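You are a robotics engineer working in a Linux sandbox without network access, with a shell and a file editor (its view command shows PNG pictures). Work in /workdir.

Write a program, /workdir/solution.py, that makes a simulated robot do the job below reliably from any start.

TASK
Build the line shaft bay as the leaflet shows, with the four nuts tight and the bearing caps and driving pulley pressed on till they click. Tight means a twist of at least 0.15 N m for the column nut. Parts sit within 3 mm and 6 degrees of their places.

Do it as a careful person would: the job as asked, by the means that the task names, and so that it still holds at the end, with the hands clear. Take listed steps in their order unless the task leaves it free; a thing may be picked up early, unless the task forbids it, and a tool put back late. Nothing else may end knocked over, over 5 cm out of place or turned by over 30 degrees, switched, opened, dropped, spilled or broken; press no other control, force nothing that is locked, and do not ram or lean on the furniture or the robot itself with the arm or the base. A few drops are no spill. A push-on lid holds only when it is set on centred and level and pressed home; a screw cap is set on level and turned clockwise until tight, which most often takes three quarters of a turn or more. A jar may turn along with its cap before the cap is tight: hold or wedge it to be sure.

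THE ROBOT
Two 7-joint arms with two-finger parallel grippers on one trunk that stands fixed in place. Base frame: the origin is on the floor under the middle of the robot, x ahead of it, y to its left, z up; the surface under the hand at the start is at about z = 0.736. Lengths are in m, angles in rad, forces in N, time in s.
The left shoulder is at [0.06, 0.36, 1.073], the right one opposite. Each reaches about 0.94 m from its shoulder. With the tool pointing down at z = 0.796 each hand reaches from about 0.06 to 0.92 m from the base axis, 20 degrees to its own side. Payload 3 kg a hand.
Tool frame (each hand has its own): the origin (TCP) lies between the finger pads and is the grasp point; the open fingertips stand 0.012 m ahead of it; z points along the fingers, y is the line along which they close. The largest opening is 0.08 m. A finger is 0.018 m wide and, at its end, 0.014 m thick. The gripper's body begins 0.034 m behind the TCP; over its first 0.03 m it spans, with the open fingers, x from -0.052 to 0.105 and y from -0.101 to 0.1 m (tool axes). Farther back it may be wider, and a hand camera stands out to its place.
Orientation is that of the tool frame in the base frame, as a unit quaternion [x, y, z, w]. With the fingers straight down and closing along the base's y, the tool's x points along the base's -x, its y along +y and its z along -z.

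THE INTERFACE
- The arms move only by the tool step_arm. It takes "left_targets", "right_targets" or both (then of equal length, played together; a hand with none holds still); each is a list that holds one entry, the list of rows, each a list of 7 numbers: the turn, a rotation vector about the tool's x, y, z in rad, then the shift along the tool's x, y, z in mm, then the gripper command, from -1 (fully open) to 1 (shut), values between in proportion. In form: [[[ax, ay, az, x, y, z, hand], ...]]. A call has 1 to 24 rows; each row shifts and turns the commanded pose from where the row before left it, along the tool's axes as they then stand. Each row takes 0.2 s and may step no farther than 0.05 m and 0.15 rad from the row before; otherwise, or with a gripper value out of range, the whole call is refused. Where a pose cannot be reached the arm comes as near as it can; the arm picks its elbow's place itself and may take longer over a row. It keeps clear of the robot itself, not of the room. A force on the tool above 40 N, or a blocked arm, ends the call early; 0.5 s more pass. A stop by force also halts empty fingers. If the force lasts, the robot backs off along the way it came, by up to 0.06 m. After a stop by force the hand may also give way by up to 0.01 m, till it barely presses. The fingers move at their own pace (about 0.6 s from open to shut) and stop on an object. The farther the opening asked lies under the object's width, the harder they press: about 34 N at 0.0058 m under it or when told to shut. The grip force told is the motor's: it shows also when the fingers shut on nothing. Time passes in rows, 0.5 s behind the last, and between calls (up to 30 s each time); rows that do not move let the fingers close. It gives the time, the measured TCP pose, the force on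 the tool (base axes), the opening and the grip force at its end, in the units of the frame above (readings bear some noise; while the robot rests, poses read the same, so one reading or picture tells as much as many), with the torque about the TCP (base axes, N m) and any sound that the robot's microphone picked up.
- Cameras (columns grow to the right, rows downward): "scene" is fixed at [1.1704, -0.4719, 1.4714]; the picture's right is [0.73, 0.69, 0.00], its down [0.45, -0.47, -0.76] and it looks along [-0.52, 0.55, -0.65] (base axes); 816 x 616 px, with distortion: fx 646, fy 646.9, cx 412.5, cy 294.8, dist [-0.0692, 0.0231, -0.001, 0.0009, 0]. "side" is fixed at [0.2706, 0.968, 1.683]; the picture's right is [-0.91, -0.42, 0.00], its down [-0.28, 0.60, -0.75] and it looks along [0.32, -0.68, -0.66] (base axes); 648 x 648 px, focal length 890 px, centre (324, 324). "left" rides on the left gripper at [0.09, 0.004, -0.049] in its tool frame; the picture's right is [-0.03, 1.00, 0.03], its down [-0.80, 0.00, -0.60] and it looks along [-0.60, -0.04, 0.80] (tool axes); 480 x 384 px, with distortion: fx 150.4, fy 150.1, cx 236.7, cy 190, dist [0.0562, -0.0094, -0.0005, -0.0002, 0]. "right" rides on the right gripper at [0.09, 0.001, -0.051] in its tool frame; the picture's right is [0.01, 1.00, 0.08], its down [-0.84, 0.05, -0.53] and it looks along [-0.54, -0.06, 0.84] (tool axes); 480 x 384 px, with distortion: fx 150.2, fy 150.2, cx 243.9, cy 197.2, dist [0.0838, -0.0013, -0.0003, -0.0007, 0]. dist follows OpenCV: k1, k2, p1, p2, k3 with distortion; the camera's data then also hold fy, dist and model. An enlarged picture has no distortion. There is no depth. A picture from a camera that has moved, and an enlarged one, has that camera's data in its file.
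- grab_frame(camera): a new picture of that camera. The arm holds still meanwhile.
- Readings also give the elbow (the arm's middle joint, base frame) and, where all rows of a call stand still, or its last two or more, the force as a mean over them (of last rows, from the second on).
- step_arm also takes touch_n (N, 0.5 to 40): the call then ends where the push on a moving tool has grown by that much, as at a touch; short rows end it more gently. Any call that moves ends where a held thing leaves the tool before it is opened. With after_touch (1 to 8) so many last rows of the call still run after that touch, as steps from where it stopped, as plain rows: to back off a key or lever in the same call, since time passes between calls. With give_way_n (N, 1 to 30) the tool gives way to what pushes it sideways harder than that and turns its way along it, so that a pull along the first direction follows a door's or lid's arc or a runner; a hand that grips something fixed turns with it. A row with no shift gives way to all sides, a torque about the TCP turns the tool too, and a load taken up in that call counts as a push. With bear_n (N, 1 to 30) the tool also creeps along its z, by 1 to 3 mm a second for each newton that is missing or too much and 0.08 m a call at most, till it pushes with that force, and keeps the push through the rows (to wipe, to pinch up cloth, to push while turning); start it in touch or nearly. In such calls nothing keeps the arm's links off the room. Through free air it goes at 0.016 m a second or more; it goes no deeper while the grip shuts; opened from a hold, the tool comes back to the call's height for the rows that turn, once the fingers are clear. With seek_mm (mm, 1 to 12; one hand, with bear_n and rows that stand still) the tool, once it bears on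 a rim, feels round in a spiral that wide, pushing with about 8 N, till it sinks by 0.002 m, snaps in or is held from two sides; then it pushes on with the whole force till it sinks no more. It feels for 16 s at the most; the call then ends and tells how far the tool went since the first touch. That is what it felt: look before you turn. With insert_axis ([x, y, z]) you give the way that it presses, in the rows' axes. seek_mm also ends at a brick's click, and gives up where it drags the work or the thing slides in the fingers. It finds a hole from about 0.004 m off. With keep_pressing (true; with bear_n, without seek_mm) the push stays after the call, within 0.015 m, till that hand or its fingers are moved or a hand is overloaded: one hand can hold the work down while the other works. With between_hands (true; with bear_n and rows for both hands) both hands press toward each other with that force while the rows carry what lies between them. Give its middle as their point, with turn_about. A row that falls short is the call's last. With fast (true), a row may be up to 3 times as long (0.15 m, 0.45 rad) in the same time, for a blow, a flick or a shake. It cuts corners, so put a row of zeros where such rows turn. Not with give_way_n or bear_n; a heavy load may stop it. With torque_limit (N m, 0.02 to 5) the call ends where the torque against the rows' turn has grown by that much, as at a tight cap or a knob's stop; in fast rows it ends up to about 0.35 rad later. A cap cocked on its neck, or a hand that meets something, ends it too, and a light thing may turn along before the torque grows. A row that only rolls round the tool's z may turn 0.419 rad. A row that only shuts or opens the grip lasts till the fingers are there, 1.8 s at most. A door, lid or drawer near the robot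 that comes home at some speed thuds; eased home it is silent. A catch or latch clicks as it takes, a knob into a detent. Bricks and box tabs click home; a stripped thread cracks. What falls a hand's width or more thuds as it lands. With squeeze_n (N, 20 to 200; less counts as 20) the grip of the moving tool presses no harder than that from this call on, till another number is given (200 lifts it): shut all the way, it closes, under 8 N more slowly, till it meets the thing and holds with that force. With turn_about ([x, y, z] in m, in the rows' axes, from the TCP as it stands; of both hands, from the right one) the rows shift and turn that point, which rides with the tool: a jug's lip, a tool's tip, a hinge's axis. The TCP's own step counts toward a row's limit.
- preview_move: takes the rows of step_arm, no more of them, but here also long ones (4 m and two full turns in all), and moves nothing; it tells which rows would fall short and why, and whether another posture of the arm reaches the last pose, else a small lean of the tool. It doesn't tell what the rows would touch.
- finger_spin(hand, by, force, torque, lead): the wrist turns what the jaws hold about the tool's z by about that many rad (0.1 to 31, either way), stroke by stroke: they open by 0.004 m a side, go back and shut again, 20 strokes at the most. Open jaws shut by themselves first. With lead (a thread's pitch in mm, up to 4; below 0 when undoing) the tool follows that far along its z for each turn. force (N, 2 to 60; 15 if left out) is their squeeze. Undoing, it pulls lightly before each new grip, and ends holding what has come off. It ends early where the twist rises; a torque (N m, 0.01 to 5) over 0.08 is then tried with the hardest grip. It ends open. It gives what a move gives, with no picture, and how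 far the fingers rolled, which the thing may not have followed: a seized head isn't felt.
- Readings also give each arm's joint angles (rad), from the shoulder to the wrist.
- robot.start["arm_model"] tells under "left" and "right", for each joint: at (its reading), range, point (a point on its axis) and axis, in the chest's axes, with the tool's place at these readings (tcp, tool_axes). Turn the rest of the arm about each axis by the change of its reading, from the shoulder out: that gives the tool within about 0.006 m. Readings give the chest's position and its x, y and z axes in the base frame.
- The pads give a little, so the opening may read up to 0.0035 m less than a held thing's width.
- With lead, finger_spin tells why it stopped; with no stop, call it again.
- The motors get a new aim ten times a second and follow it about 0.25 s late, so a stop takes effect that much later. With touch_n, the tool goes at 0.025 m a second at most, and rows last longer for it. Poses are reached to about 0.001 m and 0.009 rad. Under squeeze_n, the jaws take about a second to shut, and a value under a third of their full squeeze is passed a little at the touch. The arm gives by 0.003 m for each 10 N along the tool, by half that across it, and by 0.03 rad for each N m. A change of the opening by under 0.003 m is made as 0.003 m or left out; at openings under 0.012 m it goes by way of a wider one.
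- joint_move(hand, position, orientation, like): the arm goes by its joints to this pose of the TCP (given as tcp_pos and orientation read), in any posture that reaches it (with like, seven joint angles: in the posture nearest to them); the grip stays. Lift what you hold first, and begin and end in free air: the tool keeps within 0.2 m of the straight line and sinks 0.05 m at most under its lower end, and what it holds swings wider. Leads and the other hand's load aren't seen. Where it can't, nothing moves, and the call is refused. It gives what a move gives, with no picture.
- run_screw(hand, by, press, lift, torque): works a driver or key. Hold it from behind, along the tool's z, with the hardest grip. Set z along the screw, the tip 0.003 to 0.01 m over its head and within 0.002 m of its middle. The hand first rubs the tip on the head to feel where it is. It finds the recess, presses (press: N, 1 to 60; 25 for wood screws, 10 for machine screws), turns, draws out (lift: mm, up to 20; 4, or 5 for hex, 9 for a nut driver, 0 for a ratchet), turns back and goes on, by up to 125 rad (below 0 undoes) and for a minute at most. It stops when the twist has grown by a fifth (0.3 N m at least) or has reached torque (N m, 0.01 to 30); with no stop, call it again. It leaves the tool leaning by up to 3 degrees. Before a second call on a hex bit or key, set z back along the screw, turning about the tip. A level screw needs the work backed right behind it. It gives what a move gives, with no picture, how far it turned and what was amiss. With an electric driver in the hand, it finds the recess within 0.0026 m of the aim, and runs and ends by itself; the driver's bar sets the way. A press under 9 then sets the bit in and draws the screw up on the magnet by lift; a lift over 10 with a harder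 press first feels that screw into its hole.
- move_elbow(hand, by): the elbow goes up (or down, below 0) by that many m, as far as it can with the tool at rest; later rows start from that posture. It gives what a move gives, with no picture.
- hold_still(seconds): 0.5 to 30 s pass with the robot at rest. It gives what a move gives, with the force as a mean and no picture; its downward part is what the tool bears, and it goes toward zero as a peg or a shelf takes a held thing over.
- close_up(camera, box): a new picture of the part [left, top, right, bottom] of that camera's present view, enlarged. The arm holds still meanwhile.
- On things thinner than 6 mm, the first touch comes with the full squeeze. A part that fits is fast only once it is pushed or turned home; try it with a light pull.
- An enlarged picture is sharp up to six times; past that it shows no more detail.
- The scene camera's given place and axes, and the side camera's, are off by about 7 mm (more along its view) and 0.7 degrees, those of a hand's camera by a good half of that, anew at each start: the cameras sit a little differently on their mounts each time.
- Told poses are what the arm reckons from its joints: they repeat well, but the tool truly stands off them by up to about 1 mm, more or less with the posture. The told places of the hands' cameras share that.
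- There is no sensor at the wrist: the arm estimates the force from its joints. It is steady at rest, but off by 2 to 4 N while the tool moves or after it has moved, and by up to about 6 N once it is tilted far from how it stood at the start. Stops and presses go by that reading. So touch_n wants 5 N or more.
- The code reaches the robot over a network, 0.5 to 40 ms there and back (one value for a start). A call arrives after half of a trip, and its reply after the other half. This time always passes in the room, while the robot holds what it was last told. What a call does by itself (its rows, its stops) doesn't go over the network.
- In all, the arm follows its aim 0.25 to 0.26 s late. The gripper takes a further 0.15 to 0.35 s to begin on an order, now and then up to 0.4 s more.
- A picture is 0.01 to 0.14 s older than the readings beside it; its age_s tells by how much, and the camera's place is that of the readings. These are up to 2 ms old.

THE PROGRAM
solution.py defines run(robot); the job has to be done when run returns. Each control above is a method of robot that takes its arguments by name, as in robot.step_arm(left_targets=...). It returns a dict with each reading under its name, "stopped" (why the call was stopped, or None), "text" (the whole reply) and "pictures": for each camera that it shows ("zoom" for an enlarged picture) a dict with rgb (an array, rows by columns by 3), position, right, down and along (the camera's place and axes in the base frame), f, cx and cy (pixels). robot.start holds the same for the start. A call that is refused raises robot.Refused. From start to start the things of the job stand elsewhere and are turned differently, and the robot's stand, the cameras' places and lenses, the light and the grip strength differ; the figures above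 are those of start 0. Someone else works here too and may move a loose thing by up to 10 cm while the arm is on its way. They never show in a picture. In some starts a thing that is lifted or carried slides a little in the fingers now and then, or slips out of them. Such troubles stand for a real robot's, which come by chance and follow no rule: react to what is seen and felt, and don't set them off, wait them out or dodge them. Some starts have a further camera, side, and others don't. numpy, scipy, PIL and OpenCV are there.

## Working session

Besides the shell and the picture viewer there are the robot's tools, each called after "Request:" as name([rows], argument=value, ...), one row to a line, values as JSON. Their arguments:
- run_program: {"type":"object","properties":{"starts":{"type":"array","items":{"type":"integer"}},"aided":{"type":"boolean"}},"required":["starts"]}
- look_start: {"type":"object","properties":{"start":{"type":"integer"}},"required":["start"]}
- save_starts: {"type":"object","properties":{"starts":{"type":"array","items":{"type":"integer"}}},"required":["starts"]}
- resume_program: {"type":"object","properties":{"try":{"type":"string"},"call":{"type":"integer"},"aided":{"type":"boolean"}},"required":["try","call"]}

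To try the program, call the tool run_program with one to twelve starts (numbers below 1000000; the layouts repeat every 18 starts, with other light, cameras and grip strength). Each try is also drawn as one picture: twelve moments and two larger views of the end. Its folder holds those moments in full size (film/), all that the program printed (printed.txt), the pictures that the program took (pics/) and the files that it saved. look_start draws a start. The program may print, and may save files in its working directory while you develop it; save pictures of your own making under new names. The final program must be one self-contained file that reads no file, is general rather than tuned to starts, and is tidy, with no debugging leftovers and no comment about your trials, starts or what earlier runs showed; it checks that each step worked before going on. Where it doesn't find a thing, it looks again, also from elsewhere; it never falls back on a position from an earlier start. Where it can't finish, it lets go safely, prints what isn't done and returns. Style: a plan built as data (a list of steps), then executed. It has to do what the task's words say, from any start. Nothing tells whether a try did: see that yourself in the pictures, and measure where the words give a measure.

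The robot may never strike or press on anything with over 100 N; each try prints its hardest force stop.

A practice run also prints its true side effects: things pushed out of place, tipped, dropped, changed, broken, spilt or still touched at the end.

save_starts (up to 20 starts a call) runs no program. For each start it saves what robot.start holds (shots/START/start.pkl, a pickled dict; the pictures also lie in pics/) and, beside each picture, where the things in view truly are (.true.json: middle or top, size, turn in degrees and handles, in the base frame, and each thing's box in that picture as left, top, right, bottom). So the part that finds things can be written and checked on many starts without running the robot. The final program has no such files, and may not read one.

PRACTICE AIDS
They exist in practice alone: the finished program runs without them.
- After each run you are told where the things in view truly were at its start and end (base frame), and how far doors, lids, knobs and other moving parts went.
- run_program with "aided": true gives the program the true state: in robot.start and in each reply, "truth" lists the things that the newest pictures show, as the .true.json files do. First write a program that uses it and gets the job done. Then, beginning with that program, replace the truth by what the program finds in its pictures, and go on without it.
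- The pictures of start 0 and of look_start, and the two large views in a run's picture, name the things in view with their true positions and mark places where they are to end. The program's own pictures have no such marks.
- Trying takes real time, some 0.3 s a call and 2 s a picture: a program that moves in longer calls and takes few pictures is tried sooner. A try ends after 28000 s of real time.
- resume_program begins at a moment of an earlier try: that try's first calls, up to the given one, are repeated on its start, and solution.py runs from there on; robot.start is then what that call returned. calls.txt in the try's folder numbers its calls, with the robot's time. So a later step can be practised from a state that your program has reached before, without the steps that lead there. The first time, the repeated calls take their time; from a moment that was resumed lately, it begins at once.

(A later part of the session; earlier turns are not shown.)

```bash
cd /workdir && cat src/50_bench.py
```

```text
# ---------------------------------------------------------------- the parts and the bench they lie on

@dataclass
class Grip:
    """The tool's pose in a part's frame."""
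    pose: np.ndarray
    width: float        # of the part between the pads
    span: float         # of what the open fingers have to pass
    cost: float


def grip_pose(tips, yaw, lean, x=0.0):
    """The tool with the lowest edge of its fingertips at a height."""
    return hand_pose((x, 0, tips + 12 * np.cos(np.radians(lean)) + 9 * np.sin(np.radians(abs(lean)))), yaw, lean)


def grips(width, tips, yaws, leans, rolls=(0,), x=0.0, back=0.0, span=0.0, cost=0.0):
    return [Grip(turn(x=roll) @ grip_pose(tips, yaw, lean, x) @ shift(z=-back), width, span or width,
                 cost + max(0, -lean) / 2) for yaw, lean, roll in itertools.product(yaws, leans, rolls)]


@dataclass(eq=False)
class Lie:
    """A part's pose as it rests on the table, and the grips that take it from there."""
    pose: np.ndarray
    grips: list
    turns: tuple = (0,)             # the turns about the vertical at which these grips fit
    holder: Shape = None            # what it lies in
    tipped: np.ndarray = None       # if it has fallen over: the pose from which it settles on a better face


def resting(shape, axes):
    """The pose of a shape that is turned so and touches the table, with its middle over the origin."""
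    pose = axes @ shift(*-shape.middle)
    return shift(z=-apply(pose, np.vstack(shape.solids))[:, 2].min()) @ pose


def fallen(shape, axes, tip, holds, turns=(0,)):
    """The lie of a part that has to be tipped about y by an angle, if any; the holds are grips in the table's frame."""
    pose = resting(shape, axes)
    holds = [Grip(inverse(pose) @ grip.pose, grip.width, grip.span, grip.cost) for grip in holds]
    return Lie(pose, [grip for grip in holds if gap_to(gripper_boxes(0)[4:], grip.pose, shape.cloud).min() > 5], turns,
               tipped=resting(shape, turn(y=tip) @ axes) if tip else None)


def gap_to(boxes, pose, cloud):
    """For each box in the frame of pose, how far the nearest point of the cloud is from it."""
    local = apply(inverse(pose), cloud)
    local = local[((local > boxes[:, 0::2].min(0) - 30) & (local < boxes[:, 1::2].max(0) + 30)).all(1)][:, None]
    outside = np.maximum(np.maximum(boxes[:, 0::2] - local, local - boxes[:, 1::2]), 0)
    return np.sqrt((outside ** 2).sum(2).min(0, initial=900))


def room_round(shape, pose, cloud):
    return gap_to(np.c_[shape.low, shape.high].reshape(1, 6), pose, cloud)[0]


@dataclass(eq=False)
class Kind:
    name: str
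    count: int
    shape: Shape
    period: float                   # the turn about the vertical after which it looks the same; 0 if it is round
    colour: str
    lies: list                      # the usual one comes first
    depth: float                    # how far it goes into its seat
    on: tuple                       # the shapes that it sits on
    joints: tuple = ((0, 0, 5),)    # where it meets them
    push: float = 12.0              # the force, in N, that seats it
    rolls: tuple = ()               # if its axis is level: the turns about it in which it may be seated

    @property
    def axis(self):
        return ALONG if self.rolls else UP

    @property
    def symmetries(self):
        return [turn(x=roll) for roll in self.rolls] or [turn(z=yaw) for yaw in np.arange(0, 360, self.period or 15)]


AROUND, SQUARE, LENGTHWISE, CROSSWISE = range(0, 360, 15), (0, 90, 180, 270), (0, 180), (90, 270)
NOTCH = 7.5     # the turn from one pose of a stroke to the next
LEANS, SLANTS, ROLLS = (0, 10, -10, 20, -20, 30, -30), (0, 20, -20, -38, -48), range(-50, 51, 10)
ON_SIDE, ON_END = turn(y=-90), turn(y=-90) @ turn(z=90)

COLUMN_LIES = [
    Lie(shift(), grips(24, 91.5, SQUARE, LEANS + (-40,))
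        + grips(6, 104, AROUND, LEANS + (40, -40, 50, -50, -60), back=6, cost=30)),
    fallen(COLUMN, turn(y=-91.4), 91.4,
           grips(16, 2, LENGTHWISE, SLANTS, x=-6, span=26) + grips(24, 2, LENGTHWISE, SLANTS, x=-36, cost=10)
           + grips(16, 7, LENGTHWISE, SLANTS, (0, 15, -15), x=22, span=26, cost=5)
           + grips(28, 2, LENGTHWISE, SLANTS, x=60, cost=20))]
NUT_LIES = [
    Lie(shift(), grips(24, 2.5, AROUND, LEANS + (-40,))),
    fallen(NUT, ON_SIDE, 68, grips(24, 4, LENGTHWISE, SLANTS, x=-4) + grips(16, 4, CROSSWISE, SLANTS)),
    fallen(NUT, turn(y=180), 70, grips(24, 2, LENGTHWISE, SLANTS, x=-3) + grips(24, 2, CROSSWISE, SLANTS))]
BEARING_LIES = [
    Lie(shift(), grips(32, 10.5, LENGTHWISE, LEANS) + grips(16, 10.5, CROSSWISE, LEANS, cost=15)),
    fallen(BEARING, ON_SIDE, 68, grips(32, 2, LENGTHWISE, SLANTS)),
    fallen(BEARING, ON_END, 68, grips(16, 12, LENGTHWISE, SLANTS))]
CAP_LIES = [
    Lie(shift(), grips(33, 2, LENGTHWISE, LEANS) + grips(16, 4.5, CROSSWISE, LEANS, cost=25)),
    fallen(CAP, ON_SIDE, 66, grips(33, 2, LENGTHWISE, SLANTS) + grips(24, 2, CROSSWISE, SLANTS[:3], cost=15)),
    fallen(CAP, ON_END, 68, grips(16, 12, LENGTHWISE, SLANTS))]
GIRDER_LIES = [
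    Lie(shift(), grips(24, 2.5, CROSSWISE, LEANS)),
    fallen(GIRDER, ON_SIDE, 70, grips(39, 2, (180,), SLANTS[-1:], x=-21) + grips(23, 2.5, CROSSWISE, LEANS))]
SHAFT_GRIPS = grips(10, -10, LENGTHWISE, LEANS[:3], LEANS, x=-11)
SHAFT_LIES = [Lie(shift(z=32.5), SHAFT_GRIPS, holder=CRADLE), Lie(resting(SHAFT, turn(y=3.4)), SHAFT_GRIPS)]
PULLEY_GRIPS = grips(52, -7, (180,), LEANS, LEANS[:3])
PULLEY_LIES = [
    Lie(shift(z=30), PULLEY_GRIPS, LENGTHWISE, RACK), Lie(shift(z=26), PULLEY_GRIPS, LENGTHWISE),
    fallen(PULLEY, ON_SIDE, 0, grips(52, 2, (180,), SLANTS[-2:], x=-2), AROUND)]

KINDS = {kind.name: kind for kind in (
    Kind("column", 4, COLUMN, 90, "green", COLUMN_LIES, depth=10.5, on=(DECK,)),
    Kind("girder", 2, GIRDER, 180, "black", GIRDER_LIES, depth=30, on=(COLUMN,), joints=((0, -STUD_Y, 10), (0, STUD_Y, 10))),
    Kind("nut", 4, NUT, 0, "warm", NUT_LIES, depth=7, on=(COLUMN, GIRDER), joints=((0, 0, 0),)),
    Kind("bearing", 2, BEARING, 180, "warm", BEARING_LIES, depth=7, on=(GIRDER,), push=20),
    Kind("shaft", 1, SHAFT, 360, "any", SHAFT_LIES, depth=20, on=(BEARING,), rolls=ROLLS,
         joints=((-FRAME_X - SHAFT_X, 0, 0), (FRAME_X - SHAFT_X, 0, 0))),
    Kind("cap", 2, CAP, 180, "warm", CAP_LIES, depth=6.5, on=(BEARING,)),
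    Kind("pulley", 1, PULLEY, 180, "blue", PULLEY_LIES, depth=18, on=(SHAFT,), joints=((0, 0, 0),), rolls=ROLLS))}

# A colour, the heights over the table at which its parts show it, and how long their patches can be.
PATCHES = (("green", (10, 50, 90), 8, 70), ("blue", (38,), 16, 90), ("black", (10,), 110, 200),
           ("any", (16,), 150, 280), ("warm", (10,), 12, 70))
FALLEN_PATCHES = (("green", (16,), 60, 170), ("blue", (12,), 30, 90), ("black", (25,), 25, 130))


@dataclass(eq=False)
class Thing:
    shape: Shape
    pose: np.ndarray
    kind: Kind = None
    lie: Lie = None
    seat: np.ndarray = None     # its place in the floor's frame, once it sits there
    met: float = 1.0            # how well its shape fitted when it was found

    @property
    def cloud(self):
        return apply(self.pose, self.shape.cloud)

    @property
    def middle(self):
        return apply(self.pose, self.shape.middle)

    @property
    def fallen(self):
        return self.lie.tipped is not None

    @property
    def stand(self):
        """The lie in which it is set down on the bare table."""
        return self.kind.lies[1] if self.lie.holder else self.lie

    @property
    def period(self):
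        return 360 if self.fallen else self.kind.period

    def turnings(self, within, step):
        """Its pose, turned about the vertical by angles between which its corners move by step."""
        radius = np.linalg.norm((self.surround(0) - self.middle)[:, :2], axis=1).max()
        within = min(within, self.period / 2)
        count = int(within / np.degrees(step / radius) + 0.7)
        return [spun(self.pose, yaw, self.middle) for yaw in np.linspace(-within, within, 2 * count + 1)]

    def doubt(self, across, height, yaw):
        """How far its pose may be off; a long part that has fallen may lie aslant on something."""
        aslant = self.fallen and self.shape is COLUMN
        return across, across, height + 8 * aslant, 6 * aslant, 6 * aslant, yaw if self.period else 0

    def overlaps(self, other):
        return any(room_round(a.shape, a.pose, [b.middle]) < 4 for a, b in ((self, other), (other, self)))

    def surround(self, margin):
        """The corners of a box round it."""
        return apply(self.pose, box(*np.c_[self.shape.low - margin, self.shape.high + margin].ravel()))


@dataclass
class Transfer:
    """One way to bring a part from where it is to a goal."""
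    cost: float
    part: Thing
    arm: Arm
    grip: Grip
    start: np.ndarray
    goal: np.ndarray
    opening: float = OPEN


class Bench:
    """What is known of the table and of the things on it, and what the hands can do among them."""

    def __init__(self, arms):
        self.arms, self.table = arms, 740.0
        self.parts, self.fixtures = [], []
        self.floor = np.eye(4)
        self.top = np.zeros(CELLS.shape[:2], bool)      # the cells that are known to be on the table

    def things(self, *without):
        """All that stands on the table."""
        held = [arm.held for arm in self.arms]
        things = [Thing(FLOOR, self.floor), Thing(DECK, self.floor, seat=np.eye(4))] + self.fixtures + self.parts
        return [thing for thing in things if thing not in without and thing not in held]

    def cloud(self, *without):
        return np.vstack([thing.cloud for thing in self.things(*without)])

    def missing(self):
        return [kind for kind in KINDS.values() if sum(part.kind is kind for part in self.parts) < kind.count]

    def loose(self, kind):
        return [part for part in self.parts if part.kind is kind and part.seat is None]

    def seated(self, kind, seat):
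        """The part that sits at this seat, or None."""
        return next((part for part in self.parts
                     if part.kind is kind and part.seat is not None and distance(part.seat, seat) < 20), None)

    def place_floor(self, floor):
        self.floor = floor
        for part in self.parts:
            if part.seat is not None:
                part.pose = floor @ part.seat

    def hand_clear(self, pose, opening, cloud, fingers=1.0, body=7.0):
        """Whether the hand at this pose keeps its distance from the table and the cloud."""
        boxes, room = gripper_boxes(opening), np.repeat((fingers, body), 4)
        lowest = pose[2, 3] + np.minimum(boxes[:, 0::2] * pose[2, :3], boxes[:, 1::2] * pose[2, :3]).sum(1)
        return all(lowest - self.table >= room) and all(gap_to(boxes, pose, cloud) >= room)

    def way_in(self, pose, opening, cloud):
        """Whether the open hand can come straight down to this pose."""
        return all(self.hand_clear(shift(z=up) @ pose, opening, cloud) for up in (0, 15, 35, 60, 100, 150))

    @staticmethod
    def strain(arm, pose):
        """How awkward a pose is for an arm."""
        return np.maximum(0, 30 - arm.slack(pose)) + 0.04 * abs(arm.roll(pose) + 20) + tilt_of(pose @ DOWN) / 2

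    def transfers(self, part, start, lie, goals, arms):
        """The ways to take the part, as it lies at start, to one of the goals; the best come first."""
        ways, goals = [], np.reshape(goals, (-1, 4, 4))
        for arm, grip, pose in itertools.product(arms, lie.grips, [spun(start, yaw, start[:3, 3]) for yaw in lie.turns]):
            first, last = pose @ grip.pose, goals @ grip.pose
            if arm.reaches(first):
                costs = grip.cost + self.strain(arm, first) + self.strain(arm, last) + distance(first, last) / 60
                ways += [Transfer(costs[k], part, arm, grip, pose, goals[k]) for k in np.flatnonzero(arm.reaches(last))]
        cloud, openings = self.cloud(part), {}
        for way in sorted(ways, key=lambda way: way.cost):
            span, first = way.grip.span, way.start @ way.grip.pose
            if first.tobytes() not in openings:
                openings[first.tobytes()] = next((span + play for play, room in ((22, 29), (14, 19), (7, 7))
                                                  if self.way_in(first, span + room, cloud)), None)
            way.opening = openings[first.tobytes()]
            if way.opening and self.way_in(way.goal @ way.grip.pose, span + 7, cloud):
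                yield way

    def transfer(self, part, start, lie, goals, arms):
        return next(self.transfers(part, start, lie, goals, arms), None)

    def spots(self, part, pose, yaws, count=4, apart=35):
        """Free places for a part in a pose, with room for the fingers; the nearest to both shoulders come first."""
        taken = covered(thing.cloud for thing in self.things(part))
        free = largest(grown(self.top, -8)) & ~grown(taken, 6)
        farther = np.max([np.linalg.norm(CELLS - arm.shoulder[:2], axis=2) for arm in self.arms], axis=0)
        costs = np.where(grown(taken, 34) | grown(~self.top, apart - 15), np.inf, farther + 20 * grown(taken, 44))
        spots = []
        for yaw in yaws:
            footprint = covered([apply(level(*CELLS[30, 30], 0, yaw) @ pose, part.shape.corners)])[:61, :61]
            left = np.where(cv2.erode(free.astype(np.uint8), footprint.astype(np.uint8)), costs, np.inf)
            for _ in range(count):
                point = CELLS.reshape(-1, 2)[left.argmin()]
                spots.append((left.min(), level(*point, self.table, yaw) @ pose))
                left[np.hypot(*(CELLS - point).T).T < apart] = np.inf
        return [spot for cost, spot in sorted(spots, key=lambda entry: entry[0]) if cost < np.inf]

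    def near_spots(self, part):
        return self.spots(part, part.stand.pose, np.arange(0, part.kind.period or 1, 15))

    def all_spots(self, part, pose):
        return self.spots(part, pose, range(0, 360, 30), 40, 60)

    def move_to(self, part, spot):
        """The best way to stand the part on a spot, or None."""
        return self.transfer(part, part.pose, part.lie, [spot @ same for same in part.kind.symmetries], self.arms)

    def right(self, part):
        """A transfer that tips a fallen part up, or else lays it where a hand can do that; or None."""
        lie = part.lie
        tips, moves = (self.transfers(part, part.pose, lie, self.all_spots(part, pose), self.arms)
                       for pose in (lie.tipped, lie.pose))
        moves = (way for way in moves
                 if self.transfer(part, way.goal, lie, way.goal @ inverse(lie.pose) @ lie.tipped, self.arms))
        return next(itertools.chain(tips, moves), None)

    def half_turn(self, pulley, arm):
        """A transfer that stands the pulley on the table, and the poses in which the hand goes round it there."""
        lie, cloud = Lie(PULLEY_LIES[1].pose, PULLEY_GRIPS), self.cloud(pulley)
        for way in self.transfers(pulley, pulley.pose, lie, self.all_spots(pulley, lie.pose), [arm]):
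            for side in SIDES:
                poses = [way.goal @ grip_pose(-7, 180 + side * yaw, 0) for yaw in range(0, 181, 20)]
                poses.append(way.goal @ turn(z=180) @ way.grip.pose)
                if all(arm.reaches(pose) and self.hand_clear(pose, OPEN, cloud, 5, 12) for pose in poses):
                    if self.way_in(poses[-1], OPEN, cloud):
                        return way, poses
        raise Trouble("there is no room to turn the pulley round")

    def choose(self, kind, seat, arms):
        """The best next transfer towards filling a seat, and whether it ends there and not at a spot on the way."""
        goals = [self.floor @ seat @ symmetry for symmetry in kind.symmetries]
        parts = [part for part in self.loose(kind) if distance(part.pose, goals[0]) < 30] or self.loose(kind)
        for part in parts:
            way = part.fallen and self.right(part)
            if way:
                return way, False
        parts = [part for part in parts if not part.fallen]
        ways = [self.transfer(part, part.pose, part.lie, goals, arms) for part in parts]
        choices = [(way.cost, way, True) for way in ways if way]
        for part in parts:
            for tried, spot in enumerate(self.near_spots(part)):
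                if any(part.lie.holder or cost < 50 + 10 * tried for cost, _, _ in choices):
                    break
                second = self.transfer(part, spot, part.stand, goals, arms)
                first = second and self.move_to(part, spot)
                if first:
                    choices.append((30 + first.cost + second.cost, first, False))
        if not choices:
            raise Trouble(f"no hand can bring a {kind.name} to its place")
        return min(choices, key=lambda choice: choice[0])[1:]

    def can_take(self, part, pose):
        return self.transfer(part, pose, part.lie, pose, self.arms) is not None

    def rescue(self):
        """A transfer that moves aside a small part which the frames would shut in, or what is in its way; or None."""
        later = copy.copy(self)
        later.parts = [part for part in self.parts if part.shape not in (COLUMN, GIRDER)]
        later.fixtures = self.fixtures + [Thing(BUILT_BAY, self.floor)]
        for stranded in (part for part in later.parts if not later.can_take(part, part.pose)):
            for part in sorted(self.parts, key=lambda part: distance(part.pose, stranded.pose)):
                in_the_way = part.shape is COLUMN and distance(part.pose, stranded.pose) < 150
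                if (part is stranded or in_the_way) and not part.lie.holder and self.can_take(part, part.pose):
                    for spot in self.near_spots(part):
                        way = self.move_to(part, spot)
                        if way and later.can_take(part, spot):
                            return way
        return None

    def best_pose(self, poses, opening, arms, touched):
        """Which of the arms and which of the poses are best for touching a thing."""
        cloud = self.cloud(touched)
        choices = [(self.strain(arm, pose), arm, pose) for arm in arms for pose in poses if arm.reaches(pose)]
        for _, arm, pose in sorted(choices, key=lambda choice: choice[0]):
            if self.way_in(pose, opening, cloud):
                return arm, pose
        raise Trouble(f"no hand can get at the {touched.kind.name}")

    def stroke(self, nut, seat, opening):
        """The arm and the poses, round the nut's seat, of the longest clockwise stroke that a hand can make."""
        cloud, strokes = self.cloud(nut), []
        for arm, lean in itertools.product(self.arms, (0, 10, -20, -30, -40)):
            rolls = np.arange(-196, 108, NOTCH)[::-arm.sign]
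            poses = [grip_pose(6, arm.outward(seat[:3, 3]) + arm.sign * roll, lean) for roll in rolls]
            for free, run in itertools.groupby(poses, lambda pose: arm.reaches(seat @ pose, 9)
                                               and self.hand_clear(seat @ pose, opening, cloud)):
                run = list(run)
                if free and len(run) > 5:
                    slack = min(arm.slack(seat @ pose) for pose in run)
                    strokes.append((NOTCH * len(run) / (3 if lean else 1) - abs(lean) / 3 + min(slack, 100) / 10, arm, run))
        if not strokes:
            raise Trouble("no hand can get round the nut")
        return max(strokes, key=lambda stroke: stroke[0])[1:]

    def detour(self, arm, start, goal):
        """The poses of a level way that carries a part round the bay floor rather than over it."""
        def cost(poses):
            points = np.array(poses)[:, :3, 3]
            over = (abs(apply(inverse(self.floor), points)[:, :2]) < FLOOR.high[:2] + 25).all(1)
            return np.linalg.norm(np.diff(points, axis=0), axis=1) @ (1 + 5 * (over | ~arm.reaches(np.array(poses), 0)))[1:]

        (x, y, z), (side, front) = apply(inverse(self.floor), goal[:3, 3]), FLOOR.high[:2] + 50
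        ring = apply(self.floor, [(-side, y, z), (-side, -front, z), (x, -front, z), (side, -front, z), (side, y, z)])
        vias = [()] + [ring[a:b][::order] for a, b in itertools.combinations(range(6), 2) for order in SIDES]
        return min((arm.sweep(start, goal, via) for via in vias), key=cost)

    def route(self, arm, goal):
        """The legs of the lowest way up, across and down that passes everything with room to spare."""
        cloud, start = self.cloud(), arm.pose
        lowest = max(start[2, 3], goal[2, 3], 0 if arm.held else self.table + 170)
        for height in lowest + np.arange(0, 300, 15):
            ends = [shift(z=height - pose[2, 3]) @ pose for pose in (start, goal)]
            across = self.detour(arm, *ends) if arm.held else arm.sweep(*ends)
            if all(self.hand_clear(pose, arm.gap, cloud, 12, 15)
                   and (not arm.held or room_round(arm.held.shape, pose @ arm.grasp, cloud) >= 12) for pose in across):
                return [across[:1], across[1:], [arm.drawn_in(goal)]]
        raise Trouble("no free way for the hand")
```

```bash
cd /workdir && cat src/60_survey.py src/80_plan.py
```

```text
# ---------------------------------------------------------------- getting about and finding things

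STANDS = ((640, 130), (640, 430), (740, 280), (560, 280), (720, 0), (540, 60), (560, 540), (730, 500), (650, 280))
SURE, LIKELY = 0.55, 0.4    # shares of a shape's edges that have to be met: to find it, and to confirm it


class Surveyor:
    """Moves the hands through free air and finds out where things are."""

    def __init__(self, robot):
        self.rig = Rig(robot)
        self.arms = self.rig.arms
        self.bench = Bench(self.arms)
        self.last_seen, self.floor_moved = None, False

    def rest(self, arm):
        """Bring an arm out of the way and into its usual posture."""
        home = hand_pose((620, arm.sign * 560, self.bench.table + 310), 0)
        if distance(arm.pose, home) > 15:
            self.go(arm, home)
        if arm.contorted and not arm.held:
            arm.straighten()

    def travel(self, arm, goal):
        """Bring a hand to a pose in free air, with the other one out of the way unless it is busy."""
        other = self.arms[arm is self.arms[0]]
        if not other.busy:
            self.rest(other)
        if arm.contorted and not arm.held:
            self.rest(arm)
        self.go(arm, goal)

    def go(self, arm, goal):
        for leg in self.bench.route(arm, goal):
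            if len(leg) > 1 or distance(arm.pose, leg[0]) > 1.5 or angle_between(arm.pose, leg[0]) > 1:
                arm.glide(*leg)
                arm.expect(leg[-1], 35)

    def stands(self, near=None):
        """Bring the hands, one after the other, to places from which they look over the table."""
        stands = [(arm, hand_pose((x, arm.sign * y, self.bench.table + height), 0, -20))
                  for height in (300, 240) for x, y in STANDS for arm in self.arms]
        if near is not None:
            stands.sort(key=lambda stand: distance(stand[1], shift(70, 0, 450) @ near))
        for arm, pose in stands:
            self.travel(arm, pose)
            if not arm.held and arm.opening != OPEN:
                arm.move(opening=OPEN)
            yield arm

    def hiders(self, thing):
        """The shapes near a thing that may stand in front of it."""
        return [(other.shape, other.pose) for other in self.bench.things(thing)
                if other.kind and distance(other.pose, thing.pose) < 200]

    def survey(self):
        pad_views = [self.calibrate(arm) for arm in self.arms]
        self.find_floor(8)
        for arm, views in zip(self.arms, pad_views):
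            self.measure_floor(arm, views)
        self.find_leaflet()
        self.find_parts()

    def calibrate(self, arm):
        """Find the camera's place on the hand from pictures of the finger pads, which are returned."""
        for x, y in STANDS:
            self.travel(arm, hand_pose((x, arm.sign * (y + 200), self.bench.table + 240), 0, -25))
            views = []
            for opening in (OPEN, 24):
                arm.move(opening=opening)
                views += [arm.look(apply(arm.pose, slab(36, 26, -14, 18, y=side * (opening / 2 + 5)))) for side in SIDES]
            arm.move(opening=OPEN)
            if calibrate_on_pads(arm, views) > 0.7:
                arm.white = table_white(arm.look(), self.bench.table)
                return views
        raise Trouble(f"the {arm.side} camera does not show the finger pads")

    def find_floor(self, doubt):
        """Find the bay floor; the table's height may be off by doubt."""
        bench = self.bench
        for arm in self.stands():
            view = arm.look()
            for point in patches(chart(view, colour_masks(view)["warm"], [bench.table + DECK_Z]), 190, 330):
                guess = level(*point, bench.table, -90)
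                close = arm.look(apply(guess, slab(380, 330, 0, 30)))
                poses = [shift(z=z) @ guess @ turn(z=yaw) for yaw in range(-50, 51, 2) for z in {-doubt, 0, doubt}]
                finds = search(DECK, poses, [close], 24, 3)
                floor, met = max((fit(DECK, pose, [close], (4, 4, doubt, 0, 0, 2), reaches=WIDE) for pose in finds),
                                 key=lambda found: found[1])
                if met > LIKELY:
                    bench.place_floor(floor)
                    self.floor_moved = False
                    return
        raise Trouble("the bay floor is not to be seen")

    def measure_floor(self, arm, pad_views):
        """Look at the floor from three sides, for its exact place and for that of the camera."""
        bench, views = self.bench, []
        for yaw in (-70, 0, 70):
            point = bench.floor[:3, 3] + (-40, 0, 220)
            self.travel(arm, hand_pose(point, 0.6 * arm.outward(point) + yaw))
            views.append(arm.look(apply(bench.floor, FLOOR.corners)))
        floor, met = calibrate(arm, pad_views, views, bench.floor, (8, 6) + WIDE)
        if met < LIKELY:
            raise Trouble("the bay floor could not be measured")
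        bench.floor, bench.table = floor, floor[2, 3]

    def find_leaflet(self):
        """The leaflet stands behind the floor, where the hands have to keep clear of it."""
        bench = self.bench
        poses = [bench.floor @ level(-30, 220, 0, yaw) for yaw in range(-44, 45, 2)]
        for aside in (120, 30, 220):
            views = []
            for arm in self.arms[::-1]:
                self.travel(arm, hand_pose((640, bench.floor[1, 3] + arm.sign * aside, bench.table + 300), 0, 10))
                views.append(arm.look())
            pose, met = max((fit(LEAFLET, find, views, (10, 10, 0, 0, 0, 3), reaches=(8, 6) + FINE)
                             for find in search(LEAFLET, poses, views, 190, 4)), key=lambda found: found[1])
            if met > 0.45:
                bench.fixtures.append(Thing(LEAFLET, pose))
                return

    def find_parts(self):
        """Look from stand after stand till all parts are known."""
        for arm in self.stands(self.last_seen) if self.bench.missing() else ():
            self.scan(arm)
            if not self.bench.missing():
                self.bench.top |= covered([self.bench.cloud()])
                return
        if self.bench.missing():
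            raise Trouble(f"a {self.bench.missing()[0].name} is not to be seen")

    def scan(self, arm):
        """Look closely at each patch of colour that no known thing accounts for."""
        view, bench = arm.look(), self.bench
        masks, below, missing = colour_masks(view), view.pose[:2, 3], set(bench.missing())
        bench.top |= chart(view, ~masks["any"], [bench.table]) & (np.linalg.norm(CELLS - below, axis=2) < 340)
        lost, unknown = self.last_seen is not None, ~silhouettes(view, bench.things())
        for colour, heights, shortest, longest in PATCHES + (FALLEN_PATCHES if lost else ()):
            kinds = [kind for kind in KINDS.values() if kind.colour == colour]
            cells = chart(view, masks[colour], bench.table + np.array(heights)) & chart(view, unknown, [bench.table + heights[0]])
            for point in patches(cells, shortest, longest):
                if np.linalg.norm(point - below) < 340 and set(kinds) & missing:
                    self.identify(arm, [Thing(kind.shape, shift(*point, bench.table) @ lie.pose, kind, lie)
                                        for kind in kinds for lie in kind.lies[:None if lost else 1]])

    def identify(self, arm, guesses):
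        """Add to the bench whichever of the guessed parts fits best, if it fits well and better than its rivals."""
        bench = self.bench
        foot = shift(*guesses[0].middle[:2], bench.table)
        corners = apply(inverse(foot), np.vstack([part.surround(0) for part in guesses]))
        radius = np.linalg.norm(corners[:, :2], axis=1).max()
        span, step = 10 + radius / (6 if self.last_seen is None else 3), 1.2 + radius / 80
        view = arm.look(apply(foot, rod(2 * (radius + span), 0, corners[:, 2].max())))
        for part in guesses:
            part.pose, part.met = best_fit(part.shape, part.turnings(180, 2 * step), [view], span, part.doubt(3, 0.5, 5),
                                           self.hiders(part), step)
        part = max(guesses, key=lambda guess: guess.met)
        rivals = [thing for thing in bench.things() if thing.shape is not part.lie.holder and thing.overlaps(part)]
        if part.kind not in bench.missing() + [rival.kind for rival in rivals]:
            rivals.append(min((other for other in bench.parts if other.kind is part.kind), key=lambda other: other.met))
        if part.met > max([SURE] + [rival.met + 0.05 for rival in rivals]):
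            bench.parts = [other for other in bench.parts if other not in rivals] + [part]
            if part.lie.holder and part.lie.holder not in [fixture.shape for fixture in bench.fixtures]:
                bench.fixtures.append(Thing(part.lie.holder, part.pose))


# ---------------------------------------------------------------- the plan

FRAMES = {"left": -FRAME_X, "right": FRAME_X}
CORNERS = {f"{row} {side}": (x, y) for row, y in (("far", STUD_Y), ("near", -STUD_Y)) for side, x in FRAMES.items()}

# Each step: its name, what is done, and to which kind of part at which seat in the floor's frame.
PLAN = [
    ("finding the parts", Builder.survey),
    ("making room", Builder.make_room),
    *[(f"{name} column", Builder.place, KINDS["column"], shift(x, y, DECK_Z)) for name, (x, y) in CORNERS.items()],
    *[(f"{name} girder", Builder.place, KINDS["girder"], shift(x, 0, CAPITAL_Z)) for name, x in FRAMES.items()],
    *[(f"{name} nut", Builder.screw_on, KINDS["nut"], shift(x, y, GIRDER_TOP_Z)) for name, (x, y) in CORNERS.items()],
    *[(f"{name} bearing", Builder.place, KINDS["bearing"], shift(x, 0, GIRDER_TOP_Z)) for name, x in FRAMES.items()],
    ("line shaft", Builder.place, KINDS["shaft"], SHAFT_SEAT),
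    *[(f"{name} cap", Builder.snap_on, KINDS["cap"], shift(x, 0, CHEEK_Z)) for name, x in FRAMES.items()],
    ("driving pulley", Builder.press_on, KINDS["pulley"], SHAFT_SEAT @ shift(PULLEY_X)),
]
ATTEMPTS = 5


def attempt(name, action, recover):
    """Try an action till it works, a few times at the most; returns whether it did."""
    for number in range(ATTEMPTS):
        try:
            if number:
                recover()
            action()
            return True
        except Trouble as trouble:
            print(f"{name}: {trouble}")
    return False


def execute(builder, plan):
    """Work through the plan as far as it goes; returns the names of the steps that are left."""
    for index, (name, action, *arguments) in enumerate(plan):
        if not attempt(name, lambda: action(builder, *arguments), builder.recover):
            return [step[0] for step in plan[index:]]
    return []


def run(robot):
    builder = Builder(robot)
    left = execute(builder, PLAN)
    attempt("clearing the hands", builder.withdraw, builder.let_go)
    print(f"Not done: {', '.join(left)}." if left else "The line shaft bay is built.")
```

```bash
cd /workdir && cat src/70_skills.py
```

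```text
# ---------------------------------------------------------------- handling the parts

THREAD = 2250.0  # a little over the turn that takes a nut down its stud
TIGHT = 0.17     # a little over the twist, in N m, that it has to bear


class Builder(Surveyor):
    """Takes parts, puts them in their seats and makes them fast."""

    # seeing closely

    def sight(self, arm, part, views, span):
        """Add a picture of a loose part to the views and correct its pose; a part that has gone is forgotten."""
        views.append(arm.look(part.surround(span + 4)))
        pose, met = best_fit(part.shape, part.turnings(12 if len(views) == 1 else 0, 1.5), views, span,
                             part.doubt(2, 1, 3), self.hiders(part))
        if met < LIKELY:
            self.forget(part)
            raise Trouble(f"the {part.kind.name} is not where it was")
        part.pose, part.met = pose, 1.0

    def forget(self, part):
        self.bench.parts.remove(part)
        self.last_seen = part.pose

    def sight_held(self, arm):
        """Measure how the held part sits in the fingers."""
        part = arm.held
        arm.settle()
        part.pose = arm.pose @ arm.grasp
        views = [arm.look(part.surround(8))]
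        if np.ptp(part.shape.corners, axis=0).max() > 80:
            views += [arm.look(apply(part.pose @ shift(*joint), slab(50, 50, -22, 22))) for joint in part.kind.joints]
        pose, met = fit(part.shape, part.pose, views, (0.7, 0.3, 0.5, 0.3, 0.7, 0.4), reaches=(2,) + FINE, axes=arm.pose)
        if met < 0.65:
            pitches = [arm.pose @ turn(y=pitch) @ arm.grasp for pitch in np.arange(-15, 16, 1.5)]
            for find in search(part.shape, pitches, views, 12, plane=arm.pose[:3, [0, 2]].T):
                slid = fit(part.shape, find, views, (2, 0.3, 2, 0.5, 3, 0.8), reaches=(2,) + FINE, axes=arm.pose)
                if slid[1] > met + 0.08:
                    pose, met = slid
        if met > 0.25:
            arm.grasp = inverse(arm.pose) @ pose

    def sight_floor(self, arm):
        """Follow the floor if it has shifted a little."""
        bench = self.bench
        view, hiders = arm.look(apply(bench.floor, slab(270, 196, 10, 30))), self.hiders(Thing(DECK, bench.floor))
        floor, met = fit(DECK, bench.floor, [view], (3, 3, 0, 0, 0, 1.5), hiders, WIDE)
        if met > SURE and np.abs(apply(floor, FLOOR.corners) - apply(bench.floor, FLOOR.corners)).max() > 2.5:
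            bench.place_floor(floor)

    def sight_seat(self, arm, kind, seat, views):
        """Add pictures of the places where a part is to sit; returns the floor's pose as they tell it."""
        floor = self.bench.floor
        views += [arm.look(apply(floor @ seat @ shift(*joint), slab(52, 52, -18, 18))) for joint in kind.joints]
        supports = [thing for thing in self.bench.things() if thing.seat is not None and thing.shape in kind.on]

        def placer(camera, thing):
            return lambda x: (camera, floor @ nudge(x) @ thing.seat)

        sights = [Sight(view, thing.shape, placer(view.pose, thing), self.hiders(thing))
                  for view in views for thing in supports
                  if thing.shape is DECK or any(room_round(thing.shape, thing.seat, apply(seat, [joint])) < 25
                                                for joint in kind.joints)]
        x, met, _ = adjust(sights, (2, 2, 1, 0, 0, 0.5 if len(kind.joints) > 1 else 0), (3, 2) + FINE)
        if met < 0.3:
            self.floor_moved = True
            raise Trouble(f"the seat of the {kind.name} is not to be seen")
        floor = floor @ nudge(x)
        if kind.shape is NUT:
            column = shift(*seat[:2, 3], DECK_Z)
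            return fit(STUD, floor @ column, views, (1, 1, 0, 0, 0, 0))[0] @ inverse(column)
        return floor

    def inspect(self, arm, part, floor):
        """Check that a part which was let go sits in its seat; if not, it counts as loose again."""
        pose, stand, joints = floor @ part.seat, arm.pose, part.kind.joints
        for aside in (0, 30, -30):
            if aside:
                self.go(arm, shift(z=25) @ stand @ shift(y=aside))
            views = [arm.look(apply(pose @ shift(*joint), slab(52, 52, -10, 30))) for joint in joints]
            found, met = fit(part.shape, pose, views, (0.5, 0.5, 3, 1, 1, 1), self.hiders(part), (4, 3, 2) + FINE)
            proud = (apply(found, joints) - apply(pose, joints))[:, 2].max()
            if met > LIKELY and proud < 3:
                return
        if met < LIKELY:
            self.forget(part)
            raise Trouble(f"the {part.kind.name} is not in its seat")
        part.pose, part.seat = found, None
        raise Trouble(f"the {part.kind.name} stands {proud:.1f} mm proud of its seat")

    def locate(self, part, views):
        """The pose of a seated part as the views show it."""
        poses = [part.pose @ shift(*out * part.kind.axis) for out in (0, -2, -4, -6, 2, 4)]
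        pose, met = max((fit(part.shape, pose, views, (2, 2, 2, 0, 0, 0), self.hiders(part), (3, 2) + FINE) for pose in poses),
                        key=lambda found: found[1])
        if met < 0.3:
            self.floor_moved = True
            raise Trouble(f"the {part.kind.name} is not to be seen in its seat")
        return pose

    # taking and setting down

    def take(self, way, out=UP):
        arm, part, grip, views = way.arm, way.part, way.grip, []
        part.pose = way.start
        self.travel(arm, shift(z=80) @ part.pose @ grip.pose)
        arm.move(opening=way.opening)
        self.sight(arm, part, views, 9)
        arm.glide(arm.drawn_in(shift(z=35) @ part.pose @ grip.pose))
        self.sight(arm, part, views, 3)
        arm.arrive(part.pose @ grip.pose)
        self.grasp(way, out)

    def grasp(self, way, out=UP):
        """Shut the fingers on a part and draw it out of its place."""
        arm, part, grip = way.arm, way.part, way.grip
        arm.move(opening=SHUT)
        arm.width, arm.span = grip.width, grip.span
        if not arm.grips_part:
            self.forget(part)
            raise Trouble(f"the fingers missed the {part.kind.name}")
        arm.held, arm.grasp, arm.errand = part, inverse(arm.pose) @ part.pose, (part.pose, way.goal)
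        arm.grasp[1, 3] = 0
        arm.glide(shift(*25 * out) @ arm.pose, step=10)
        self.sight_held(arm)

    def release(self, arm, pose, seat=None):
        part, arm.held = arm.held, None
        part.pose, part.seat = pose, seat
        arm.move(opening=arm.span + 7)
        arm.glide(arm.drawn_in(shift(z=45) @ arm.pose), step=15)
        return part

    def lower(self, arm, spot):
        """Carry the held part to a spot, till it touches what is under it."""
        self.travel(arm, shift(z=25) @ spot @ inverse(arm.grasp))
        self.sight_held(arm)
        rest = spot @ inverse(arm.grasp)
        arm.glide(shift(z=15) @ rest, shift(z=5) @ rest, step=10)
        arm.expect(rest, 10)
        arm.move(shift(z=-2) @ rest, step=2, touch_n=6)

    def set_down(self, arm, spot):
        self.lower(arm, spot)
        self.release(arm, spot)

    def relay(self, way):
        """Set a part down on the table; one that had fallen over is then looked for anew."""
        self.set_down(way.arm, way.goal)
        way.part.lie = way.part.stand
        if way.part.fallen:
            self.forget(way.part)
            self.find_parts()

    def fetch(self, kind, seat, arms):
        """Get a part into a hand that reaches the seat with it; returns the arm and the seat as the part will lie."""
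        for _ in range(8):
            way, direct = self.bench.choose(kind, seat, arms)
            self.take(way)
            if direct:
                self.rig.sounds.clear()
                return way.arm, inverse(self.bench.floor) @ way.goal
            self.relay(way)
        raise Trouble(f"no hand can bring a {kind.name} to its place")

    # the steps of the plan

    def make_room(self):
        """Move the parts aside that lie too close to where the frames will stand."""
        for way in itertools.islice(iter(self.bench.rescue, None), len(self.bench.parts)):
            self.take(way)
            self.relay(way)

    def line_up(self, arm, kind, seat):
        """Bring the held part just over its seat; returns the floor's pose as this hand sees it there."""
        views = []
        self.travel(arm, shift(z=kind.depth + 50) @ self.bench.floor @ seat @ inverse(arm.grasp) @ shift(y=30))
        self.sight_floor(arm)
        floor = self.sight_seat(arm, kind, seat, views)
        arm.glide(arm.drawn_in(shift(z=kind.depth + 10) @ floor @ seat @ inverse(arm.grasp)), step=20)
        self.sight_held(arm)
        floor = self.sight_seat(arm, kind, seat, views)
        arm.arrive(shift(z=kind.depth + 2) @ floor @ seat @ inverse(arm.grasp))
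        return floor

    def place(self, kind, seat):
        """Lower a part into its seat and push it home; returns the part."""
        arm, seat = self.fetch(kind, seat, self.arms)
        for pushes in ([{}], [{}, {"seek_mm": 2}], [{}, {"seek_mm": 3}]):
            floor = self.line_up(arm, kind, seat)
            home = floor @ seat @ inverse(arm.grasp)
            arm.move(shift(z=-0.5) @ home, step=3, touch_n=7)
            for options in pushes:
                arm.bear_down(kind.push, **options)
                if arm.pose[2, 3] < home[2, 3] + 2:
                    part = self.release(arm, self.bench.floor @ seat, seat)
                    if not self.rig.clicked:
                        self.inspect(arm, part, floor)
                    return part
            arm.glide(arm.drawn_in(shift(z=kind.depth + 5) @ home), step=5)
        raise Trouble(f"the {kind.name} does not go into its seat")

    def screw_on(self, kind, seat):
        """Set a nut on its stud and turn it, stroke by stroke, till it bears the twist that is asked for."""
        nut, opening = self.bench.seated(kind, seat) or self.place(kind, shift(z=6) @ seat), 33
        axis = shift(*(self.bench.floor @ seat)[:3, 3])
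        arm, stroke = self.bench.stroke(nut, axis, opening)
        aside = stroke[:min(len(stroke) // 2, 12) + 1:3]
        self.travel(arm, shift(z=50) @ axis @ aside[-1])
        arm.move(opening=opening)
        view = arm.look(nut.surround(8))
        arm.glide(*(arm.drawn_in(shift(z=25) @ axis @ pose) for pose in aside[::-1]))
        axis[:2, 3] = self.locate(nut, [view, arm.look(nut.surround(8))])[:2, 3]
        arm.arrive(axis @ stroke[0])
        stroke, arm.width = [axis @ pose for pose in stroke], 24
        swing, poses = NOTCH * (len(stroke) - 1), stroke[:-1:3] + stroke[-1:]
        for turned_by in np.arange(swing, THREAD + 900, swing):
            arm.glide(*(shift(z=-0.8) @ pose for pose in poses), opening=SHUT)
            if not arm.grips_part:
                self.forget(nut)
                raise Trouble("the nut is not on its stud")
            arm.glide(*poses[::-1], opening=opening)
            if turned_by > THREAD and self.try_twist(arm, stroke[:5], opening) > TIGHT:
                arm.glide(arm.drawn_in(shift(z=30) @ arm.pose), step=15)
                nut.pose, nut.seat = self.bench.floor @ seat, seat
                if self.locate(nut, [arm.look(nut.surround(8))])[2, 3] < nut.pose[2, 3] + 3:
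                    return
                break
        raise Trouble("the nut is not tight on the girder")

    @staticmethod
    def try_twist(arm, poses, opening):
        """The twist that a nut bears without turning, from a short try at each of the poses."""
        twists = []
        for pose, onward in zip(poses, poses[1:]):
            arm.glide(pose)
            arm.glide(*(blend(pose, onward, share) for share in np.arange(0, 0.5, 0.07)), opening=SHUT)
            loaded = arm.twist
            arm.move(opening=opening)
            twists.append(loaded - arm.twist)
        arm.glide(*poses[-2::-1])
        return np.mean(sorted(twists)[-2:])

    def snap_on(self, kind, seat):
        """Set a cap on its bearing and push it down with the shut fingertips till it clicks."""
        cap = self.bench.seated(kind, seat) or self.place(kind, shift(z=1) @ seat)
        top = shift(*apply(cap.pose, (0, 0, cap.shape.high[2])))
        poses = [top @ hand_pose((0, 0, 0), yaw, lean) @ shift(z=-12) for yaw in AROUND for lean in (0, 10, 20)]
        arm, pose = self.bench.best_pose(poses, SHUT, self.arms, cap)
        self.travel(arm, shift(z=30) @ pose)
        pose = self.locate(cap, [arm.look(cap.surround(8))]) @ inverse(cap.pose) @ pose
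        arm.move(opening=SHUT)
        arm.arrive(shift(z=3) @ pose)
        for force in (20, 28, 36):
            arm.bear_down(force)
            if self.rig.clicked:
                break
        arm.glide(arm.drawn_in(shift(z=30) @ pose), step=15)
        if not self.rig.clicked:
            raise Trouble("the cap did not click")

    def sight_end(self, arm, part, end, pose):
        """Look at a part at an end of the shaft, from above and from beside a pose in the end's frame.

        The end's x points along the shaft. Returns its pose as this hand sees it.
        """
        floor, region = self.bench.floor, apply(self.bench.floor @ end, slab(60, 60, -22, 22))
        self.travel(arm, floor @ shift(z=80) @ end @ shift(-25) @ pose)
        view = arm.look(region)
        arm.glide(arm.drawn_in(floor @ shift(0, -70, 35) @ end @ shift(-30) @ pose), step=20)
        return self.locate(part, [view, arm.look(region)]) @ inverse(part.pose) @ floor @ end

    def touch_end(self, arm, part, end, opening, leans):
        """Put the side of the fingertips against a part at an end of the shaft, and keep them there."""
        place = self.bench.floor @ end
        poses = [place @ turn(x=roll) @ hand_pose((0, 0, 0), 0, lean) @ shift(9, 0, -9) for roll in ROLLS for lean in leans]
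        pose = inverse(place) @ self.bench.best_pose(poses, opening, [arm], part)[1]
        place = self.sight_end(arm, part, end, pose)
        arm.glide(place @ shift(-25, 0, 20) @ pose, place @ shift(-8) @ pose, step=15, opening=opening)
        arm.arrive(place @ shift(-0.5) @ pose)
        arm.busy = True

    def back_shaft(self):
        """Hold the left hand behind the shaft's left end, if it is not there yet."""
        if not self.arms[0].busy:
            self.touch_end(self.arms[0], self.bench.shaft, SHAFT_SEAT @ shift(SHAFT.low[0]), SHUT, (0, 15, 30))

    def squeeze(self, force):
        """Press both hands towards each other along the shaft, up to a force or a click, and ease off again."""
        axis = self.bench.floor[:3, 0]
        for _ in range(30):
            if self.rig.clicked or self.rig.pinch(axis) > force:
                break
            self.rig.close_in(0.8 * axis)
        for _ in range(2):
            self.rig.close_in(-0.45 * max(0, self.rig.pinch(axis)) * axis)

    def slide_on(self, arm, seat):
        """Slide the held pulley onto the shaft's end; returns the pulley."""
        end, axis = level(*seat[:3, 3], 180), self.bench.floor[:3, 0]
        floor = self.sight_end(arm, self.bench.shaft, end, inverse(end) @ seat @ inverse(arm.grasp)) @ inverse(end)
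        arm.busy = True
        self.back_shaft()
        self.sight_held(arm)
        home = floor @ seat @ inverse(arm.grasp)
        arm.glide(shift(*axis * 26) @ home, step=15)
        arm.arrive(shift(*axis * 21) @ home)
        arm.move(shift(*-axis) @ home, step=3, touch_n=7)
        self.squeeze(12)
        if (arm.pose - home)[:3, 3] @ axis > 8:
            arm.glide(shift(*axis * 26) @ home, step=5)
            raise Trouble("the pulley does not go onto the shaft")
        return self.release(arm, self.bench.floor @ seat, seat)

    def push_home(self, arm, pulley):
        """Push the pulley's hub with the fingertips and draw both hands back; returns whether it has clicked."""
        if not self.rig.clicked:
            self.back_shaft()
            self.touch_end(arm, pulley, shift(11) @ level(*pulley.seat[:3, 3], 180), 12, (20, 30))
            self.squeeze(33)
        self.rig.close_in(-6 * self.bench.floor[:3, 0])
        for either in self.arms:
            either.busy = False
        return self.rig.clicked

    def turn_round(self, arm, pulley):
        """Draw the pulley off the shaft, stand it on the table and take it from the other side before it can roll."""
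        way, poses = self.bench.half_turn(pulley, arm)
        self.take(way, self.bench.floor[:3, 0])
        pulley.seat, pulley.lie, arm.errand = None, PULLEY_LIES[1], (way.goal, way.goal)
        self.lower(arm, way.goal)
        pulley.pose, arm.held = way.goal @ turn(z=180), None
        arm.move(None, None, None, opening=arm.span + 3)
        arm.glide(*poses, opening=OPEN)
        self.grasp(way)

    def press_on(self, kind, seat):
        """Put the pulley on and press it till it clicks. Its faces look alike, but it clicks only one way round."""
        arm, pulley = self.arms[1], self.bench.seated(kind, seat)
        if not pulley:
            pulley = self.slide_on(arm, shift(-25) @ self.fetch(kind, shift(25) @ seat, [arm])[1])
        if not self.push_home(arm, pulley):
            seat = pulley.seat
            self.turn_round(arm, pulley)
            if not self.push_home(arm, self.slide_on(arm, seat)):
                raise Trouble("the pulley did not click")

    # after a trouble

    def let_go(self):
        """Lift the hands off the work and put back what they hold."""
        for arm in self.arms:
            if arm.held and not arm.grips_part:
                part, arm.held = arm.held, None
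                part.pose = arm.pose @ arm.grasp
                if distance(part.pose, arm.errand[1]) < part.kind.depth + 3:
                    part.pose = arm.errand[1]
                else:
                    self.forget(part)
            if arm.pose[2, 3] < self.bench.table + 220:
                arm.move(arm.drawn_in(shift(z=40) @ arm.pose), step=10, opening=None if arm.held else arm.gap + 8)
            arm.busy = False
        for arm in self.arms:
            if arm.held:
                self.set_down(arm, arm.errand[0])

    def recover(self):
        """Get ready for another attempt: empty the hands and look for what is missing."""
        self.let_go()
        if self.floor_moved:
            self.find_floor(0)
        if self.bench.parts:
            self.find_parts()

    def withdraw(self):
        self.let_go()
        for arm in sorted(self.arms, key=lambda arm: -arm.pose[2, 3]):
            self.rest(arm)
```

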